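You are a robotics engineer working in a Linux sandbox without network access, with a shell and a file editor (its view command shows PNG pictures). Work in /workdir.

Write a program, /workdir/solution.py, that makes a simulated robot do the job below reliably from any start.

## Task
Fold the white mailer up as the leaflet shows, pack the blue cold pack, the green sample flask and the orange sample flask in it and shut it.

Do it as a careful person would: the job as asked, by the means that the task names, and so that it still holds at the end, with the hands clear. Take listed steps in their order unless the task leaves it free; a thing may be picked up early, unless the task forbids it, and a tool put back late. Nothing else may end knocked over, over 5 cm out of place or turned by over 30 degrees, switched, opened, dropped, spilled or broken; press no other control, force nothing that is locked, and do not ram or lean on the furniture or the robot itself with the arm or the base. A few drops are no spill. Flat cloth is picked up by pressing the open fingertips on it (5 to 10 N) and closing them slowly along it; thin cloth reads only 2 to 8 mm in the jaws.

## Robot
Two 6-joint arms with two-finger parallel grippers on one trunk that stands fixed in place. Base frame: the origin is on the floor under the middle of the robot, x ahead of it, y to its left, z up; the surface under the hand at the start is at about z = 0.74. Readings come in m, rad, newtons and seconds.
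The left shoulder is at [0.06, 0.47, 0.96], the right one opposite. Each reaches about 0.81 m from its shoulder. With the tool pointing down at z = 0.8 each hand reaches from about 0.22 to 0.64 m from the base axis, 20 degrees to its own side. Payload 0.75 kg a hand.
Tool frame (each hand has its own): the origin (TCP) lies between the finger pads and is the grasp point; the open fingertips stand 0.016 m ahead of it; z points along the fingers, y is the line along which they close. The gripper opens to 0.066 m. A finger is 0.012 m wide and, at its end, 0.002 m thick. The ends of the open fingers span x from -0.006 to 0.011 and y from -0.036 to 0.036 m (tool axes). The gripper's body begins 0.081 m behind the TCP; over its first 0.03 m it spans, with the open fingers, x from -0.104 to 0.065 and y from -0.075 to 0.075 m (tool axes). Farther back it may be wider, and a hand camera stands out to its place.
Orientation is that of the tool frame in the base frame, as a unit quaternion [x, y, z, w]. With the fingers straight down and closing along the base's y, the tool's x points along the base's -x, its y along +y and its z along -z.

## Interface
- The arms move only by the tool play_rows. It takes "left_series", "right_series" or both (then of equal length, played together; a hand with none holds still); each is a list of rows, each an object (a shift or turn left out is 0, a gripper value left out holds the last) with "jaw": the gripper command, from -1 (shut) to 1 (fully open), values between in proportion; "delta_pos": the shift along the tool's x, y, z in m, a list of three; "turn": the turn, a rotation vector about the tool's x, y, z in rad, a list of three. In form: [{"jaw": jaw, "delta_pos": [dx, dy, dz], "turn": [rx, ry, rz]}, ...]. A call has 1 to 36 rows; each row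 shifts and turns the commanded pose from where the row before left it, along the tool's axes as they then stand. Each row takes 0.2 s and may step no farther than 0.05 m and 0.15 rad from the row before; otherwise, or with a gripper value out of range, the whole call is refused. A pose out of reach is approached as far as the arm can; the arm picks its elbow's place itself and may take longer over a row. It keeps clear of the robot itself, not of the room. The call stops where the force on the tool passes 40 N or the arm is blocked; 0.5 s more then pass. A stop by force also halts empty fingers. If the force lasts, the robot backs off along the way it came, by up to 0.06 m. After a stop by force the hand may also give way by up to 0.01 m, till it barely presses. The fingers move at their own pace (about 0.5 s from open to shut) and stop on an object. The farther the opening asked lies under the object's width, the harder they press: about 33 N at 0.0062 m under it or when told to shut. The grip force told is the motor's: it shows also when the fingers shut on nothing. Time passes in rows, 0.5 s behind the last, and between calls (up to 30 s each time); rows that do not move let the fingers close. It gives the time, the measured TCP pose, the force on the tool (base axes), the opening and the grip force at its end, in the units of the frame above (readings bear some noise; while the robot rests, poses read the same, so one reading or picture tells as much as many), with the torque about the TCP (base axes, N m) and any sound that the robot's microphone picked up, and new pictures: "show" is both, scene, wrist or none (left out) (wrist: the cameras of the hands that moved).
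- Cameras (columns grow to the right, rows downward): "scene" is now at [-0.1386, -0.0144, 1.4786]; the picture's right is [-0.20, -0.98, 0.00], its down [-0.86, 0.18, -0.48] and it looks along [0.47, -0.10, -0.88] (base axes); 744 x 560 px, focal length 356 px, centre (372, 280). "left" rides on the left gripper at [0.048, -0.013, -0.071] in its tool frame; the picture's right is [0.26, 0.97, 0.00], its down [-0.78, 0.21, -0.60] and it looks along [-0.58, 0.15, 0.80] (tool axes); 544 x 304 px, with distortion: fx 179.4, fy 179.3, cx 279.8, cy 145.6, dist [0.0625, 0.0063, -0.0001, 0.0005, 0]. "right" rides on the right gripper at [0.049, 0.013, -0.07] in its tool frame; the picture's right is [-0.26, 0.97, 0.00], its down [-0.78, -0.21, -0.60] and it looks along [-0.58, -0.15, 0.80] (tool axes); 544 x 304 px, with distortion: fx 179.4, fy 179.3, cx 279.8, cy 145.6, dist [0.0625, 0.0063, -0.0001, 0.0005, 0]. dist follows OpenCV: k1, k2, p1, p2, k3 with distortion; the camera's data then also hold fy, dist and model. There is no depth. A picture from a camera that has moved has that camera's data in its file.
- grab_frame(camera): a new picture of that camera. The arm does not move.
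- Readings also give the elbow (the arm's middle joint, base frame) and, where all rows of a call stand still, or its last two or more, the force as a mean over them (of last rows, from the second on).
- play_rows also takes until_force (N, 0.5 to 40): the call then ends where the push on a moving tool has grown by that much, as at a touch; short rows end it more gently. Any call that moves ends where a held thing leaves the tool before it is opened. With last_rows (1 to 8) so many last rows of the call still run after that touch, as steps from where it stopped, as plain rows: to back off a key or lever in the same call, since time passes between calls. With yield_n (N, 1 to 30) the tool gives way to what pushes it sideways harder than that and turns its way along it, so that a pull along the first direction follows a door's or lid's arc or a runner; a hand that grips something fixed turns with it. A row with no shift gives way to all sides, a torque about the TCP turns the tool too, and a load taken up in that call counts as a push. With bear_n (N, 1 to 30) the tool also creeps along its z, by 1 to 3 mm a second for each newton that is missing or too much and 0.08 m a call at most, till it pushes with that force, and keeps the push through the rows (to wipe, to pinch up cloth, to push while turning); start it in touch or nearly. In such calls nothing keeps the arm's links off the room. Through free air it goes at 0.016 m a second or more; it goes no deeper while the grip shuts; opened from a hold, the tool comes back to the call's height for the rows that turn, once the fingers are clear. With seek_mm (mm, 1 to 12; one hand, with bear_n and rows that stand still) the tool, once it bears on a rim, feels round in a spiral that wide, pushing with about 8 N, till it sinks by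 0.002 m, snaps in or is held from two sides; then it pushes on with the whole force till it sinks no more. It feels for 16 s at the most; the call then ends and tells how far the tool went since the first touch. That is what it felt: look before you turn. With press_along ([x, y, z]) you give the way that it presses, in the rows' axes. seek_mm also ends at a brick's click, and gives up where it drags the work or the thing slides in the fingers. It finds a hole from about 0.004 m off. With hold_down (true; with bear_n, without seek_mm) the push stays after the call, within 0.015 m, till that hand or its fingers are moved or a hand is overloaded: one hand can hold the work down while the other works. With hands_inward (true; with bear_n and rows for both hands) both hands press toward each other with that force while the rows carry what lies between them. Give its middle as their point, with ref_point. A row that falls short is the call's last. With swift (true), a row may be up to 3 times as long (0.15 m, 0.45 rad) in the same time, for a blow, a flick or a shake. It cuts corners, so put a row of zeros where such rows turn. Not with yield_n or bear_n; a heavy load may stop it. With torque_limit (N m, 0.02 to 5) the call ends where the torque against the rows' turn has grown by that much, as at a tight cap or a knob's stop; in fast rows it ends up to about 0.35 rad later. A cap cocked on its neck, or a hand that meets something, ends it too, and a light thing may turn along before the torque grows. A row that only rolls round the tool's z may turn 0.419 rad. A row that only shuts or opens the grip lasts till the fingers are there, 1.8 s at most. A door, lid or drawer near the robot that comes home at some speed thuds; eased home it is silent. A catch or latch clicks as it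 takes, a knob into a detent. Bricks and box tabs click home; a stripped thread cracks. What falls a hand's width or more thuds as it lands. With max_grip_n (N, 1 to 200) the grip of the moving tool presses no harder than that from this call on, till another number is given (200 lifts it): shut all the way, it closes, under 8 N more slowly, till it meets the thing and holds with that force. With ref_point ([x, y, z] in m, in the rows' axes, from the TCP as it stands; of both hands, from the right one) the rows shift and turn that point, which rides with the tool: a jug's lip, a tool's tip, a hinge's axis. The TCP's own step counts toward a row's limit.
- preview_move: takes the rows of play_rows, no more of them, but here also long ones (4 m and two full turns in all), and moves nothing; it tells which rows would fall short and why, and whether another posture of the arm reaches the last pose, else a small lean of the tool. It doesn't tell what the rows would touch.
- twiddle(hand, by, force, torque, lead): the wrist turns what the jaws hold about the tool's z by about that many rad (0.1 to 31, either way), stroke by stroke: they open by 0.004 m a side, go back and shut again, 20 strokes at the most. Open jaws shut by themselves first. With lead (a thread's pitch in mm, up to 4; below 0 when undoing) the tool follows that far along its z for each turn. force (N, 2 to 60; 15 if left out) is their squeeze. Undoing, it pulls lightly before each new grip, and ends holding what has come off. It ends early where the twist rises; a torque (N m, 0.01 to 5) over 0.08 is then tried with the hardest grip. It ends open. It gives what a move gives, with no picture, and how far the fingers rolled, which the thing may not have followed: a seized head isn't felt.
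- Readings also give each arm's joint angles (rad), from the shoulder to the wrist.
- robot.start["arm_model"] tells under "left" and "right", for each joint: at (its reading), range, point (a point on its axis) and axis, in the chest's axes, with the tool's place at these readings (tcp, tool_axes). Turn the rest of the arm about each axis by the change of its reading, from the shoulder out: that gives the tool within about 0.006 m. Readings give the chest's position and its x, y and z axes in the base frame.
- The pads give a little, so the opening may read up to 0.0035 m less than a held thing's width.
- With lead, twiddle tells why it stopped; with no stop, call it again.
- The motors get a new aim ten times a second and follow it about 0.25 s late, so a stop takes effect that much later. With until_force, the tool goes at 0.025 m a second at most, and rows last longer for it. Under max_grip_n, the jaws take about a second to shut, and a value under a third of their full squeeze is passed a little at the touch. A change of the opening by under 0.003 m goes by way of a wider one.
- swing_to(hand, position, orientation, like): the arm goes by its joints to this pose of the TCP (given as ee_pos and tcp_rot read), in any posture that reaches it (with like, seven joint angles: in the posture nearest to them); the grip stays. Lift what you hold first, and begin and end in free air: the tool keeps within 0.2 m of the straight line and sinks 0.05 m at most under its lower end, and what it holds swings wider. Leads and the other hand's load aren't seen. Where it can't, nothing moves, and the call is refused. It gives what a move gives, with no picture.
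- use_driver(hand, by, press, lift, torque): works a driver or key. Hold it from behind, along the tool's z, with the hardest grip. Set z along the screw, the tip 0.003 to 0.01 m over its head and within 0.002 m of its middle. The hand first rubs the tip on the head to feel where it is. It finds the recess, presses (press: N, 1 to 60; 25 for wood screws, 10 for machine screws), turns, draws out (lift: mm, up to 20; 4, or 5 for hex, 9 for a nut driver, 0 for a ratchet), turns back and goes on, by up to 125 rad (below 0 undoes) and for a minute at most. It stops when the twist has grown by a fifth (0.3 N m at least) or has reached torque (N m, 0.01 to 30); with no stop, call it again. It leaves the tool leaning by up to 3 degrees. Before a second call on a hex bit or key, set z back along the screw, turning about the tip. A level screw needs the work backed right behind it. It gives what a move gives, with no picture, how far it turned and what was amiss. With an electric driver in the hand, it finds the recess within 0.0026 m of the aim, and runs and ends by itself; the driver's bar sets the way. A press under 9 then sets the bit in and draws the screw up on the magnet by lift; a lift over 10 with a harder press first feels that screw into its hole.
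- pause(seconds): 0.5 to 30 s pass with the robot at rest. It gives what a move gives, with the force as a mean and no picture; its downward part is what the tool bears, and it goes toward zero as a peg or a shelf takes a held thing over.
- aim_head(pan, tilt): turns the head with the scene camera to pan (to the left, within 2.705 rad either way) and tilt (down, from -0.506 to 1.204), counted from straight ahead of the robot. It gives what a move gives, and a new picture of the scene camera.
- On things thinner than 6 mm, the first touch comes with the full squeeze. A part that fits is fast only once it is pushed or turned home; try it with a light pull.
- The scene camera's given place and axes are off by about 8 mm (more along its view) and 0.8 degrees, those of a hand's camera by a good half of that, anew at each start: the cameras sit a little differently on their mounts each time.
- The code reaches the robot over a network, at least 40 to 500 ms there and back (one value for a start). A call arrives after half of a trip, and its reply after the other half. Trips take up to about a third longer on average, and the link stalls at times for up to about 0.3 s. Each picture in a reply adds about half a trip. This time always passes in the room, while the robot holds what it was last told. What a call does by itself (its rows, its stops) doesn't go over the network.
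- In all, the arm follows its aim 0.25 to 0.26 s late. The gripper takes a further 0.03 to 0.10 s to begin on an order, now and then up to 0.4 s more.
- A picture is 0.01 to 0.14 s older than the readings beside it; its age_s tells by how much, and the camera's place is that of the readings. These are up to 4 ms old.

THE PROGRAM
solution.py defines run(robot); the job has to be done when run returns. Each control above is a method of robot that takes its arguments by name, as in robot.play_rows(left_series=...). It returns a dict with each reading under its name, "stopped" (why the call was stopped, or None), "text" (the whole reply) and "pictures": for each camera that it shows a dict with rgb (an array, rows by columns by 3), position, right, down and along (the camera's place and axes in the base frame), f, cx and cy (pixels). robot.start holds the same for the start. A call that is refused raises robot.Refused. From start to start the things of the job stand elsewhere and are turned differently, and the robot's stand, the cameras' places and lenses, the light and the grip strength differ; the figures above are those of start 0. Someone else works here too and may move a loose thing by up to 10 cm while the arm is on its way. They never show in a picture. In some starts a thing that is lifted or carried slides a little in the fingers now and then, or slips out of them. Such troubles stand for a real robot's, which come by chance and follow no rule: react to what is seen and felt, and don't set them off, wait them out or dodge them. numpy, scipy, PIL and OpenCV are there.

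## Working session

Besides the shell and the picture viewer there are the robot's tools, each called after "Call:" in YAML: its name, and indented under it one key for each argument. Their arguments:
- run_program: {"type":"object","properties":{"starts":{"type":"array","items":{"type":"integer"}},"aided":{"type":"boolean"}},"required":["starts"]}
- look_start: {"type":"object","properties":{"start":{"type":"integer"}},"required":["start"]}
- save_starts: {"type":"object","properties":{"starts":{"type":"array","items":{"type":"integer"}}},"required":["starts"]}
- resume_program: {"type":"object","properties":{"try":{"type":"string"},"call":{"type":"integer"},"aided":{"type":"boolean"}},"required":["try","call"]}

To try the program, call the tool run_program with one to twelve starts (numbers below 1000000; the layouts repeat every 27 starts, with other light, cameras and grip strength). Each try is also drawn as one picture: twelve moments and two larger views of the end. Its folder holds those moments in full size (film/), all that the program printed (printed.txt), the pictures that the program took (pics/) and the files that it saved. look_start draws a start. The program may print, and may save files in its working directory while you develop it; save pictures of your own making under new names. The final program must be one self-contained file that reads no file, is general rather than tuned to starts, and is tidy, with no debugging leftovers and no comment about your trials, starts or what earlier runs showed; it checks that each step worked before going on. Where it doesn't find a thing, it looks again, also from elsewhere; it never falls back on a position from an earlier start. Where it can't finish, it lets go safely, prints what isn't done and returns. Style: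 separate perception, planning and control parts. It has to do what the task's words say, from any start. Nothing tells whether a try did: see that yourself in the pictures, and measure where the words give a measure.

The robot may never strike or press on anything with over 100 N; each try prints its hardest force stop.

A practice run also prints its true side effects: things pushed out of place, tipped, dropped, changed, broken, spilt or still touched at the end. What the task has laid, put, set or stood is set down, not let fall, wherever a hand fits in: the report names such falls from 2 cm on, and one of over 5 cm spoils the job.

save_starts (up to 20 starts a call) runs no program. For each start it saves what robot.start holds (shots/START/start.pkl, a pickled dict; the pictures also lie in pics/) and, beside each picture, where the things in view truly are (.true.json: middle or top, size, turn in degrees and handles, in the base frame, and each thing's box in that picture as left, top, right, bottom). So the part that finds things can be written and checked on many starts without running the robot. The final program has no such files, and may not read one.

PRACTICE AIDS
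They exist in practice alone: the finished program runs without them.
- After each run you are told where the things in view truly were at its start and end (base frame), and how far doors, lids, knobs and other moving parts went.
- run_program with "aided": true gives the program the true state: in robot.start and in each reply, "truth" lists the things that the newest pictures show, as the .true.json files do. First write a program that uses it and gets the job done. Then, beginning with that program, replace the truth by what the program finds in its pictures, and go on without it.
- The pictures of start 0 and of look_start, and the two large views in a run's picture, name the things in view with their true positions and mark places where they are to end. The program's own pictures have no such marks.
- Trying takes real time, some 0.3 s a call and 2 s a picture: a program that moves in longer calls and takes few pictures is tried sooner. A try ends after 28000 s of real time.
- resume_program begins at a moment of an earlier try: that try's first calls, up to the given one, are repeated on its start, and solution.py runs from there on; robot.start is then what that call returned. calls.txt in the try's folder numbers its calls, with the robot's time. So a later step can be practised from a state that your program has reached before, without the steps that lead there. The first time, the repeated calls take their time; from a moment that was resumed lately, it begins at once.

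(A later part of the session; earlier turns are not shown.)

```bash
cd /workdir; ls; wc -l src/* dev/*; cat src/0_head.py src/1_model.py
```

```text
dev
old
pics
runs
shots
solution.py
src
start0
tmp
    88 src/0_head.py
   165 src/1_model.py
   205 src/2a_percept.py
   190 src/2b_track.py
    99 src/3_kin.py
   198 src/4_ctrl.py
    16 src/5_plan.py
    36 src/6_job.py
    64 dev/design.py
    33 dev/dry.py
    55 dev/exp_lib.py
    52 dev/fingfit.py
    47 dev/flatfit.py
   266 dev/harness.py
    23 dev/kin.py
     1 dev/l.sh
    17 dev/lib0.py
     4 dev/mk.sh
    19 dev/mont.py
    14 dev/off.py
    18 dev/shots.py
   563 dev/steps.py
  2173 total
"""Fold the white mailer, pack the cold pack and both flasks into it, and shut it.

Parts: geometry, the mailer's model, perception, kinematics, control, planning, and the job.
Lengths are metres and angles of creases and turns are degrees. Poses are 4 x 4 matrices.
The mailer's own frame lies on the table under the middle of its floor: u points to the
lid, v to the left and w up.
"""
import re

import cv2
import numpy as np
from scipy import ndimage, optimize
from scipy.spatial.transform import Rotation

TABLE = 0.74
HANDS = ("left", "right")
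MM = 0.001


class Trouble(Exception):
    """A step of the job that could not be done."""


# ----------------------------------------------------------------------------------------
# Geometry
# ----------------------------------------------------------------------------------------

X, Y, Z = np.eye(3)


def unit(v):
    v = np.asarray(v, float)
    return v / np.linalg.norm(v, axis=-1, keepdims=True)


def from_rotvec(v):
    return cv2.Rodrigues(np.asarray(v, float))[0]


def to_rotvec(matrix):
    return Rotation.from_matrix(matrix).as_rotvec()


def turn(axis, degrees):
    return from_rotvec(np.asarray(axis, float) * np.radians(degrees))


def frame(position=(0, 0, 0), rotation=np.eye(3)):
    pose = np.eye(4)
    pose[:3, :3], pose[:3, 3] = rotation, position
    return pose


def inverse(pose):
    return frame(-pose[:3, :3].T @ pose[:3, 3], pose[:3, :3].T)


def carry(pose, points):
    return np.asarray(points, float) @ pose[:3, :3].T + pose[:3, 3]


def shifted(pose, by):
    return frame(pose[:3, 3] + by, pose[:3, :3])


def nudged(pose, step):
    """The pose shifted by step[:3] and turned about its own origin by step[3:]."""
    return frame(pose[:3, 3] + step[:3], from_rotvec(step[3:]) @ pose[:3, :3])


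def about(point, axis, degrees):
    """The motion that turns about an axis through a point."""
    rotation = turn(axis, degrees)
    return frame(point - rotation @ point, rotation)


def gap(start, end):
    """The step that nudges start to end."""
    return np.r_[end[:3, 3] - start[:3, 3], to_rotvec(end[:3, :3] @ start[:3, :3].T)]


def on_table(place):
    """The pose of a place (x, y, yaw) on the table."""
    return frame([place[0], place[1], TABLE], turn(Z, place[2]))


def wrap(degrees, period=360):
    return (degrees + period / 2) % period - period / 2


# ----------------------------------------------------------------------------------------
# The mailer's model
# ----------------------------------------------------------------------------------------

CARD = 3 * MM

# The left half of the flat blank's outline as (u, v) in mm; None marks a slit between panels.
HALF_OUTLINE = [
    (316.5, 0), (316.5, 58), (314, 68), (308, 74), (299, 76.5), (249, 77.5), (249, 82), (241, 82),
    (220, 146.5), (185, 146.5), (172, 141), (160, 132), (150, 121), (143, 110), (138, 97), (136, 82), None,
    (131, 90), (131, 121), (117, 144.5), (66, 144.5), None,
    (60, 150), (60, 168), (56.5, 170), (56, 175), (53, 248.5),
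    (-53, 248.5), (-56, 175), (-56.5, 170), (-60, 168), (-60, 150), None,
    (-66, 144.5), (-117, 144.5), (-131, 121), (-131, 90), (-134, 90), (-134, 15)]


def flat_polygon():
    half = np.array([corner for corner in HALF_OUTLINE if corner]) * MM
    return np.vstack([half, half[::-1] * [1, -1]])


def flat_edges(spacing=4):
    """Points along the flat blank's upper rim, with the rim's outward normals."""
    points, normals = [], []
    for start, end in zip(HALF_OUTLINE, HALF_OUTLINE[1:]):
        if start is None or end is None or np.hypot(*np.subtract(end, start)) < 6:
            continue
        along = np.subtract(end, start)
        count = int(max(1, np.hypot(*along) // spacing))
        for share in (np.arange(count) + 0.5) / count:
            u, v = start + share * along
            for side in (1, -1):
                points.append([u * MM, side * v * MM, CARD - 0.2 * MM])
                normals.append(unit([along[1], -side * along[0], 0]))
    return np.array(points), np.array(normals)


def mirrored(corners):
    return corners + [(u, -v) for u, v in corners[::-1]]


def lay_out_panels():
    """Each panel's parent, its outline in the flat blank, and the way it extends from its crease.

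    An outline begins and ends on the panel's crease. Parents come before their children.
    """
    panels = {"floor": (None, mirrored([(-59, 93), (59, 93)]), None),
              "front": ("floor", mirrored([(-59, 90), (-134, 90)]), -X),
              "back": ("floor", mirrored([(59, 90), (134, 90)]), X),
              "lid": ("back", mirrored([(134, 82), (249, 82)]), X),
              "flap": ("lid", mirrored([(249, 77.5), (299, 76.5), (308, 74), (314, 68), (316.5, 58)]), X)}
    ear = [(62, 90), (62, 141), (66, 144.5), (117, 144.5), (131, 121), (131, 90)]
    wing = [(136, 82), (138, 97), (143, 110), (150, 121), (160, 132), (172, 141), (185, 146.5), (220, 146.5), (241, 82)]
    for side, sign in SIDES.items():
        for name, parent, outline in (
                ("front ear", "front", [(-u, v) for u, v in ear]), ("back ear", "back", ear), ("wing", "lid", wing),
                ("outer", "floor", [(-60, 93), (-60, 168), (60, 168), (60, 93)]),
                ("top", side + " outer", [(-56.5, 168), (-56, 175), (56, 175), (56.5, 168)]),
                ("inner", side + " top", [(-56, 175), (-53, 248.5), (53, 248.5), (56, 175)])):
            panels[f"{side} {name}"] = (parent, [(u, sign * v) for u, v in outline], sign * Y)
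    return {name: (parent, np.array(outline) * MM, way) for name, (parent, outline, way) in panels.items()}


SIDES = {"left": 1, "right": -1}
PANELS = lay_out_panels()


def outward_normals(outline):
    normals = unit(np.roll(outline, -1, 0) - outline)[:, ::-1] * [1, -1]
    return normals * np.sign(((outline - outline.mean(0)) * normals).sum(1))[:, None]


NORMALS = {panel: outward_normals(outline) for panel, (_, outline, _) in PANELS.items()}


def beyond_outline(panel, points):
    """How far points of the flat blank lie outside a panel's outline."""
    return (points[:, :2] @ NORMALS[panel].T - (PANELS[panel][1] * NORMALS[panel]).sum(1)).max(1)


def rim_points(panel, spacing=6 * MM):
    """Points along a panel's outline in the flat blank, with the outline's outward normals."""
    outline, points, normals = PANELS[panel][1], [], []
    for start, end, normal in zip(outline, np.roll(outline, -1, 0), NORMALS[panel]):
        count = int(np.linalg.norm(end - start) // spacing)
        points += [[*(start + (i + 0.5) / count * (end - start)), CARD / 2] for i in range(count)]
        normals += [[*normal, 0]] * count
    return np.array(points), np.array(normals)


RIMS = {panel: rim_points(panel) for panel in PANELS}


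class Mailer:
    """The mailer's state: its place (x, y, yaw) on the table and how far each crease is folded."""

    def __init__(self, place, folds=()):
        self.place = np.array(place, float)
        self.folds = {**dict.fromkeys(list(PANELS)[1:], 0.0), **dict(folds)}
        self._poses = {"floor": on_table(self.place)}

    def with_folds(self, folds):
        return Mailer(self.place, {**self.folds, **folds})

    def at(self, place):
        return Mailer(place, self.folds)

    def pose(self, panel="floor"):
        """The pose that carries a panel's points from the flat blank to where they are."""
        if panel not in self._poses:
            parent, outline, way = PANELS[panel]
            crease = about(np.r_[outline[0], CARD / 2], np.array([way[1], -way[0], 0]), self.folds[panel])
            self._poses[panel] = self.pose(parent) @ crease
        return self._poses[panel]

    def corners(self, panel):
        outline = PANELS[panel][1]
        return carry(self.pose(panel), np.c_[outline, np.full(len(outline), CARD / 2)])

    def point(self, u, v, w=0, panel="floor"):
        """Where a point of a panel is, given in mm in the flat blank."""
        return carry(self.pose(panel), np.array([u, v, w]) * MM)

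    def distance(self, panel, points):
        """About how far points are from a panel; negative inside it."""
        local = carry(inverse(self.pose(panel)), points)
        beside, above = beyond_outline(panel, local), abs(local[:, 2] - CARD / 2) - CARD / 2
        return np.hypot(np.maximum(beside, 0), np.maximum(above, 0)) + np.minimum(np.maximum(beside, above), 0)

    def first_hits(self, eye, points):
        """Per point, how far along the ray from the eye to it a panel is first met: 1 is at the point."""
        nearest = np.full(len(points), np.inf)
        for panel in PANELS:
            to_panel = inverse(self.pose(panel))
            start = carry(to_panel, eye)
            rays = carry(to_panel, points) - start
            share = (CARD / 2 - start[2]) / (rays[:, 2] + 1e-12)
            hit = (share > 0) & (beyond_outline(panel, start + share[:, None] * rays) < 0)
            nearest = np.where(hit, np.minimum(nearest, share), nearest)
        return nearest


class Item:
    """A flat thing to pack: its sizes in mm, its hue and the least share of it that shows that hue.

    A place (x, y, yaw) of it gives its middle and the way of its length, toward the cap.
    """

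    def __init__(self, name, length, width, height, cap, hue, least_colour):
        self.name, self.hue, self.least_colour = name, hue, least_colour
        self.length, self.width, self.height, self.cap = length * MM, width * MM, height * MM, cap * MM

    def bodies(self, place, base=0.0):
        end = self.length / 2
        blocks = [(-end, end - self.cap, self.width / 2), (end - self.cap, end, self.cap / 2)]
        return [carry(on_table(place), [[x, y, base + z] for x in (start, stop) for y in (-side, side)
                                        for z in (2 * MM, self.height - MM)]) for start, stop, side in blocks if side]


COLD_PACK = Item("the blue cold pack", 90, 55, 17, 0, (-0.86, 0.50), 0.6)
GREEN_FLASK = Item("the green sample flask", 82, 45, 18, 16, (-0.74, -0.67), 0.1)
ORANGE_FLASK = Item("the orange sample flask", 82, 45, 18, 16, (0.68, -0.73), 0.1)
ITEMS = (COLD_PACK, GREEN_FLASK, ORANGE_FLASK)
```

```bash
cd /workdir; cat src/3_kin.py src/4_ctrl.py src/5_plan.py src/6_job.py
```

```text
# ----------------------------------------------------------------------------------------
# Kinematics
# ----------------------------------------------------------------------------------------

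def block(xs, ys, depths):
    """The corners of a block in the tool's frame, given in mm and by depth behind the fingertips."""
    return np.array([[x, y, 17 - depth] for x in xs for y in ys for depth in depths]) * MM


FINGER = np.vstack([block((-1, 9), (0, 2.4), [0]), block((-27, 27), (0, 28), [64, 89])])
HAND_PARTS = [block((-23, 23), (-75, 75), (89, 117)), block((40, 63), (-25, 25), (87, 107)),
              block((-120, -23), (-25, 25), (107, 152)), block((-32, 32), (-32, 32), (117, 240))]


def hand_parts(pose, width):
    """The corners of the convex parts of a hand."""
    finger = FINGER + max(width, 0) / 2 * Y
    return [carry(pose, part) for part in (finger, finger * [1, -1, 1], *HAND_PARTS)]


class Chain:
    """One arm's joints, and how far its hand truly lies from where the motors read it."""

    JOINTS = [0, 1, 3, 4, 5, 6]
    # Spread of the errors: joint zeros, shoulder shift, tool shift and tool turn.
    ERROR_SPREAD = np.r_[0.03, 0.01, 0.01, 0.05, 0.035, 0.04, [0.003] * 3, [0.0012] * 3, 0.004, 0.004, 0.01]

    def __init__(self, start, hand):
        model, chest = start["arm_model"][hand], np.array(start["chest position"])
        self.zero = np.array(model["at"])[self.JOINTS]
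        self.limits = np.array(model["range"])[self.JOINTS]
        self.points = np.array(model["point"])[self.JOINTS] + chest
        self.axes = unit(np.array(model["axis"])[self.JOINTS])
        axes = Rotation.from_matrix(np.array(model["tool_axes"]).T).as_matrix()
        self.tool = frame(model["tcp"] + chest, axes)
        self.shoulder = self.points[1]
        self.error = np.zeros(len(self.ERROR_SPREAD))

    def links(self, q):
        """The read pose of the tool at joint angles q, its Jacobian and the joints' places."""
        rotation, shift = np.eye(3), np.zeros(3)
        axes, points = np.empty((6, 3)), np.empty((6, 3))
        for i in range(6):
            axes[i], points[i] = rotation @ self.axes[i], rotation @ self.points[i] + shift
            rotation = rotation @ from_rotvec(self.axes[i] * (q[i] - self.zero[i]))
            shift = points[i] - rotation @ self.points[i]
        pose = frame(shift, rotation) @ self.tool
        return pose, np.vstack([np.cross(axes, pose[:3, 3] - points).T, axes.T]), points

    def read_pose(self, q):
        return self.links(q)[0]

    def true_pose(self, q, error=None):
        error = self.error if error is None else error
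        return shifted(self.read_pose(q + error[:6]), error[6:9]) @ frame(error[9:12], from_rotvec(error[12:]))

    def parts(self, q, width):
        """The corners of convex bodies that cover the arm and its hand."""
        pose, points = self.true_pose(q), self.links(q + self.error[:6])[2]
        bones = [points[1], points[2], points[4], carry(pose, [0, 0, -0.16])]
        girth = 0.05 * np.vstack([np.eye(3), -np.eye(3), unit(block((-1, 1), (-1, 1), (16, 18)))])
        return hand_parts(pose, width) + [np.vstack([a + girth, b + girth]) for a, b in zip(bones, bones[1:])]

    def _solve(self, pose, q, offset):
        weights = np.array([1, 1, 1, 0.2, 0.2, 0.2])
        for _ in range(40):
            now, jacobian, _ = self.links(q + offset)
            miss = gap(now, pose) * weights
            if np.linalg.norm(miss) < 5e-5:
                break
            jacobian = jacobian * weights[:, None]
            step = jacobian.T @ np.linalg.solve(jacobian @ jacobian.T + 2e-5 * np.eye(6), miss)
            q = np.clip(q + step * min(1, 0.4 / abs(step).max()), self.limits[:, 0], self.limits[:, 1])
        return q, np.linalg.norm(miss)

    def read_joints(self, pose, near):
        """The joint angles at which the motors read this pose."""
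        return self._solve(pose, near, 0)[0]

    def joints(self, pose, near):
        """The joint angles that truly put the tool at this pose, and by how much they miss it."""
        error = self.error
        flange = shifted(pose @ inverse(frame(error[9:12], from_rotvec(error[12:]))), -error[6:9])
        return self._solve(flange, near, error[:6])

    def posture(self, pose):
        """The joint angles for a pose with the elbow up and the wrist bent down, or None."""
        reach = pose[:3, 3] - 0.2 * pose[:3, 2] - self.shoulder
        heading = np.arctan2(reach[1], reach[0])
        guess = np.array([heading * self.axes[0][2], 0.4, 1.3, 0, 1.4, 0])
        rest = self.read_pose(guess)[:3, :3]
        roll = rest.T @ pose[:3, :3]
        sense = self.axes[5] @ self.tool[:3, 2]
        guess[5] = np.clip(sense * np.arctan2(roll[1, 0] - roll[0, 1], roll[0, 0] + roll[1, 1]), -2.9, 2.9)
        q, miss = self.joints(pose, guess)
        roomy = min((q - self.limits[:, 0]).min(), (self.limits[:, 1] - q).min()) > 0.08
        return q if miss < 0.001 and roomy and q[2] > 0.25 and q[4] > 0.15 else None


# ----------------------------------------------------------------------------------------
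# Control
# ----------------------------------------------------------------------------------------

ROW_TIME = 0.2
ROW_SHIFT, ROW_TURN, ROWS_PER_CALL = 0.042, 0.135, 36
DOWN = np.diag([-1.0, 1.0, -1.0])
TIP = np.array([0.004, 0, 0.017])


def hand_pose(position, heading=0, lean=0, toward=0, point=TIP):
    """The tool's pose with its point at a position.

    The hand's camera looks along the bearing heading and the jaws close across it; the
    fingers lean from straight down toward the bearing toward.
    """
    rotation = turn(turn(Z, toward) @ -Y, lean) @ turn(Z, heading) @ DOWN
    return frame(position - rotation @ point, rotation)


def jaw_for(width):
    return float(np.clip(2 * width / OPENING - 1, -1, 1))


class Arm:
    """One arm: where it is, where it is meant to go, and the rows queued for it.

    The joints are soft and have friction. So the motors are aimed ahead of the goal: by the
    friction's dead band in the direction of travel, and by the give that yields a wanted push.
    """

    STIFFNESS = np.array([43, 265, 227, 10.4, 37, 10.4])
    DEAD_BAND = np.array([5, 10, 6, 2, 2, 4]) * 1e-3

    def __init__(self, hand, start):
        self.hand, self.chain = hand, Chain(start, hand)
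        self.take(start)
        self.pushing_point = TIP
        self.resync()

    def take(self, reply):
        rotation = Rotation.from_quat(reply[self.hand + "_tcp_rot"]).as_matrix()
        self.read = frame(reply[self.hand + "_ee_pos"], rotation)
        self.q = self.chain.read_joints(self.read, np.array(reply[self.hand + "_joint angles"])[Chain.JOINTS])
        self.force = np.array(reply[self.hand + "_ft_force"])
        self.width = reply[self.hand + "_grip_width"]

    def resync(self):
        """Take the place where the arm has got to as its goal and as the motors' aim."""
        self.sent_q = self.aim_q = self.goal_q = self.q
        self.lead, self.push, self.rows = np.zeros(6), np.zeros(3), []

    @property
    def pose(self):
        return self.chain.true_pose(self.q)

    @property
    def tip(self):
        return carry(self.pose, TIP)

    @property
    def goal(self):
        return self.chain.true_pose(self.goal_q)

    def _step(self, q, jaw=None):
        """Queue one step of the goal; it takes more than one row only where one is too short."""
        self.lead = np.clip(self.lead + 3 * (q - self.goal_q), -self.DEAD_BAND, self.DEAD_BAND)
        self.goal_q = q
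        pose, jacobian, _ = self.chain.links(q)
        wrench = np.r_[self.push, np.cross(pose[:3, :3] @ self.pushing_point, self.push)]
        start, end = self.aim_q, q + self.lead + jacobian.T @ wrench / self.STIFFNESS
        step = gap(self.chain.read_pose(start), self.chain.read_pose(end))
        count = int(max(np.linalg.norm(step[:3]) / 0.048, np.linalg.norm(step[3:]) / 0.146)) + 1
        self.rows += [(start + share * (end - start), jaw) for share in np.arange(1, count + 1) / count]
        self.aim_q = end

    def send(self, count):
        """The first queued rows in the robot's form, as steps from the motors' last aim."""
        series = []
        for aim_q, jaw in self.rows[:count]:
            while True:
                step = inverse(self.chain.read_pose(self.sent_q)) @ self.chain.read_pose(aim_q)
                shift, rotation = step[:3, 3], to_rotvec(step[:3, :3])
                if np.linalg.norm(shift) < 0.0495 and np.linalg.norm(rotation) < 0.149:
                    break
                aim_q = 0.9 * aim_q + 0.1 * self.sent_q
            self.sent_q = aim_q
            series.append({"delta_pos": shift.tolist(), "turn": rotation.tolist(), **({} if jaw is None else {"jaw": jaw})})
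        return series

    def line(self, pose, speed=0.15, jaw=None, push=None, rows=1):
        """Queue a straight move of the tool, along which its push changes to the given force."""
        start, first_push = self.goal, self.push
        step = gap(start, pose)
        count = int(np.ceil(max(np.linalg.norm(step[:3]) / (speed * ROW_TIME), np.linalg.norm(step[3:]) / ROW_TURN, rows)))
        for share in np.arange(1, count + 1) / count:
            q, miss = self.chain.joints(nudged(start, share * step), self.goal_q)
            if miss > 0.003:
                raise Trouble(f"the {self.hand} hand cannot reach {pose[:3, 3].round(3)}")
            if push is not None:
                self.push = first_push + share * (push - first_push)
            self._step(q, jaw)
        return self

    def shift(self, by, **how):
        return self.line(shifted(self.goal, by), **how)

    def swing(self, pose, jaw=None):
        """Queue a move by the joints, through free air."""
        end = self.chain.posture(pose)
        if end is None:
            raise Trouble(f"the {self.hand} hand cannot reach {pose[:3, 3].round(3)}")
        path = np.linspace(self.goal_q, end, 25)
        poses = [self.chain.read_pose(q) for q in path]
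        steps = np.array([gap(a, b) for a, b in zip(poses, poses[1:])])
        rows = np.maximum(np.linalg.norm(steps[:, :3], axis=1) / ROW_SHIFT, np.linalg.norm(steps[:, 3:], axis=1) / ROW_TURN)
        rows = np.r_[0, np.cumsum(rows + 1e-6)]
        for at in np.linspace(0, rows[-1], int(rows[-1]) + 2)[1:]:
            self._step(np.array([np.interp(at, rows, joint) for joint in path.T]), jaw)
        return self

    def wait(self, rows=1, jaw=None):
        self.rows += [(self.aim_q, jaw)] * rows
        return self

    def learn(self, share):
        """Put a share of what the last free move fell short by down to the motors' aim."""
        self.sent_q = self.aim_q = self.aim_q - share * (self.goal_q - self.q)
        self.lead = np.clip(self.lead + 3 * (self.goal_q - self.q), -self.DEAD_BAND, self.DEAD_BAND)

    def miss(self):
        return np.linalg.norm(self.tip - carry(self.goal, TIP))


class Rig:
    """Both arms and the cameras."""

    def __init__(self, robot):
        self.robot, self.reply = robot, robot.start
        self.arms = {hand: Arm(hand, robot.start) for hand in HANDS}
        pictures = robot.start["pictures"]
        self.mounts = {hand: find_mount(pictures[hand], inverse(arm.read) @ told_pose(pictures[hand]))
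                       for hand, arm in self.arms.items()}
        self.scene_pose = told_pose(pictures["scene"])

    def take(self, reply):
        self.reply = reply
        for arm in self.arms.values():
            arm.take(reply)

    def play(self, **options):
        """Play the queued rows of both arms. Returns why they were stopped, or None."""
        moving = [arm for arm in self.arms.values() if arm.rows]
        count = max(len(arm.rows) for arm in moving)
        for arm in moving:
            arm.wait(count - len(arm.rows))
        for _ in range(count + 8):
            series = {arm.hand + "_series": arm.send(ROWS_PER_CALL) for arm in moving}
            self.take(self.robot.play_rows(**series, **options))
            stopped, done = self.reply["stopped"], ROWS_PER_CALL
            if stopped and "left the tool" not in stopped:
                break
            if stopped:
                # Loose card that springs off the fingers ends a call too, and slackens both arms: go on from there.
                done = int(re.search(r"row (\d+)", stopped)[1]) - 1
                for arm in self.arms.values():
                    arm.sent_q = arm.q
                    arm.wait()
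                    if arm not in moving:
                        self.take(self.robot.play_rows(**{arm.hand + "_series": arm.wait().send(2)}))
                        arm.rows = []
            for arm in moving:
                arm.rows = arm.rows[done:]
            if not moving[0].rows:
                return None
        for arm in self.arms.values():
            arm.resync()
        return stopped

    def move(self, within=None):
        """Play rows that lead through free air; within is how close the fingertips have to come."""
        moving = [arm for arm in self.arms.values() if arm.rows]
        for _ in range(4):
            if self.play():
                raise Trouble(f"a hand was stopped on its way: {self.reply['stopped']}")
            off = [arm for arm in moving if within and arm.miss() > within]
            for arm in moving:
                arm.learn(0.9 if arm in off else 0.3)
            if not off:
                return
            moving = [arm.shift(np.zeros(3)) for arm in off]
        self.play()

    def view(self, camera):
        pose = self.scene_pose if camera == "scene" else self.arms[camera].pose @ self.mounts[camera]
        return View(self.robot.grab_frame(camera=camera)["pictures"][camera], pose)


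# ----------------------------------------------------------------------------------------
# Planning
# ----------------------------------------------------------------------------------------

REST = {"left": hand_pose([0.32, 0.20, 0.96], -30), "right": hand_pose([0.36, -0.45, 0.95], 10)}

# Poses from which the hands' cameras see the flat blank in widely different postures.
SURVEY_POSES = {
    "left": [hand_pose([0.33, -0.13, 0.86], 0, 40, -30), hand_pose([0.33, -0.02, 0.84], -20, 30, -100),
             hand_pose([0.38, 0.00, 0.87], -90), hand_pose([0.41, 0.03, 0.87], 180, 35, -20),
             hand_pose([0.50, -0.04, 0.85], 180, 30, -80)],
    "right": [hand_pose([0.42, -0.28, 0.85], -130, 35, 60), hand_pose([0.41, -0.38, 0.86], 20, 20, 80),
              hand_pose([0.32, -0.12, 0.86], 50, 10, -100), hand_pose([0.40, -0.36, 0.84], 110, 15, -60),
              hand_pose([0.50, -0.20, 0.86], 170, 5, 30)]}


# ----------------------------------------------------------------------------------------
# The job
# ----------------------------------------------------------------------------------------

class Job:
    def __init__(self, robot):
        self.rig = Rig(robot)
        self.left, self.right = (self.rig.arms[hand] for hand in HANDS)
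        self.place = None

    def rest(self, *arms):
        for arm in arms:
            arm.swing(REST[arm.hand])
        self.rig.move()

    def survey(self):
        """Find the flat blank, and true up the arms and the scene camera against it."""
        rig = self.rig
        self.rest(self.left, self.right)
        view = rig.view("scene")
        place, match = spot_blank(view)
        survey = Survey({hand: arm.chain for hand, arm in rig.arms.items()}, rig.mounts, view.pose, place)
        survey.add("scene", None, *sight_on_blank(view, place, (6, 4, 3, 2, 2))[:2])
        for arm in (self.left, self.right):
            for pose in SURVEY_POSES[arm.hand]:
                arm.swing(pose).wait()
                rig.move()
                pose, knowledge, count = sight_on_blank(rig.view(arm.hand), survey.place, (25, 25, 16, 16, 10, 6, 4, 3, 3))
                print(arm.hand, count, gap(arm.pose @ rig.mounts[arm.hand], pose) * [1e3, 1e3, 1e3, 57, 57, 57])
                if count > 70:
                    survey.add(arm.hand, arm.q, pose, knowledge)
            self.rest(arm)
        self.place, rig.scene_pose = survey.place, survey.scene_pose
        print(survey.place*[1e3,1e3,1], survey.misses(survey.state)[39:].reshape(-1,6), [a.chain.error*1e3 for a in rig.arms.values()])
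```

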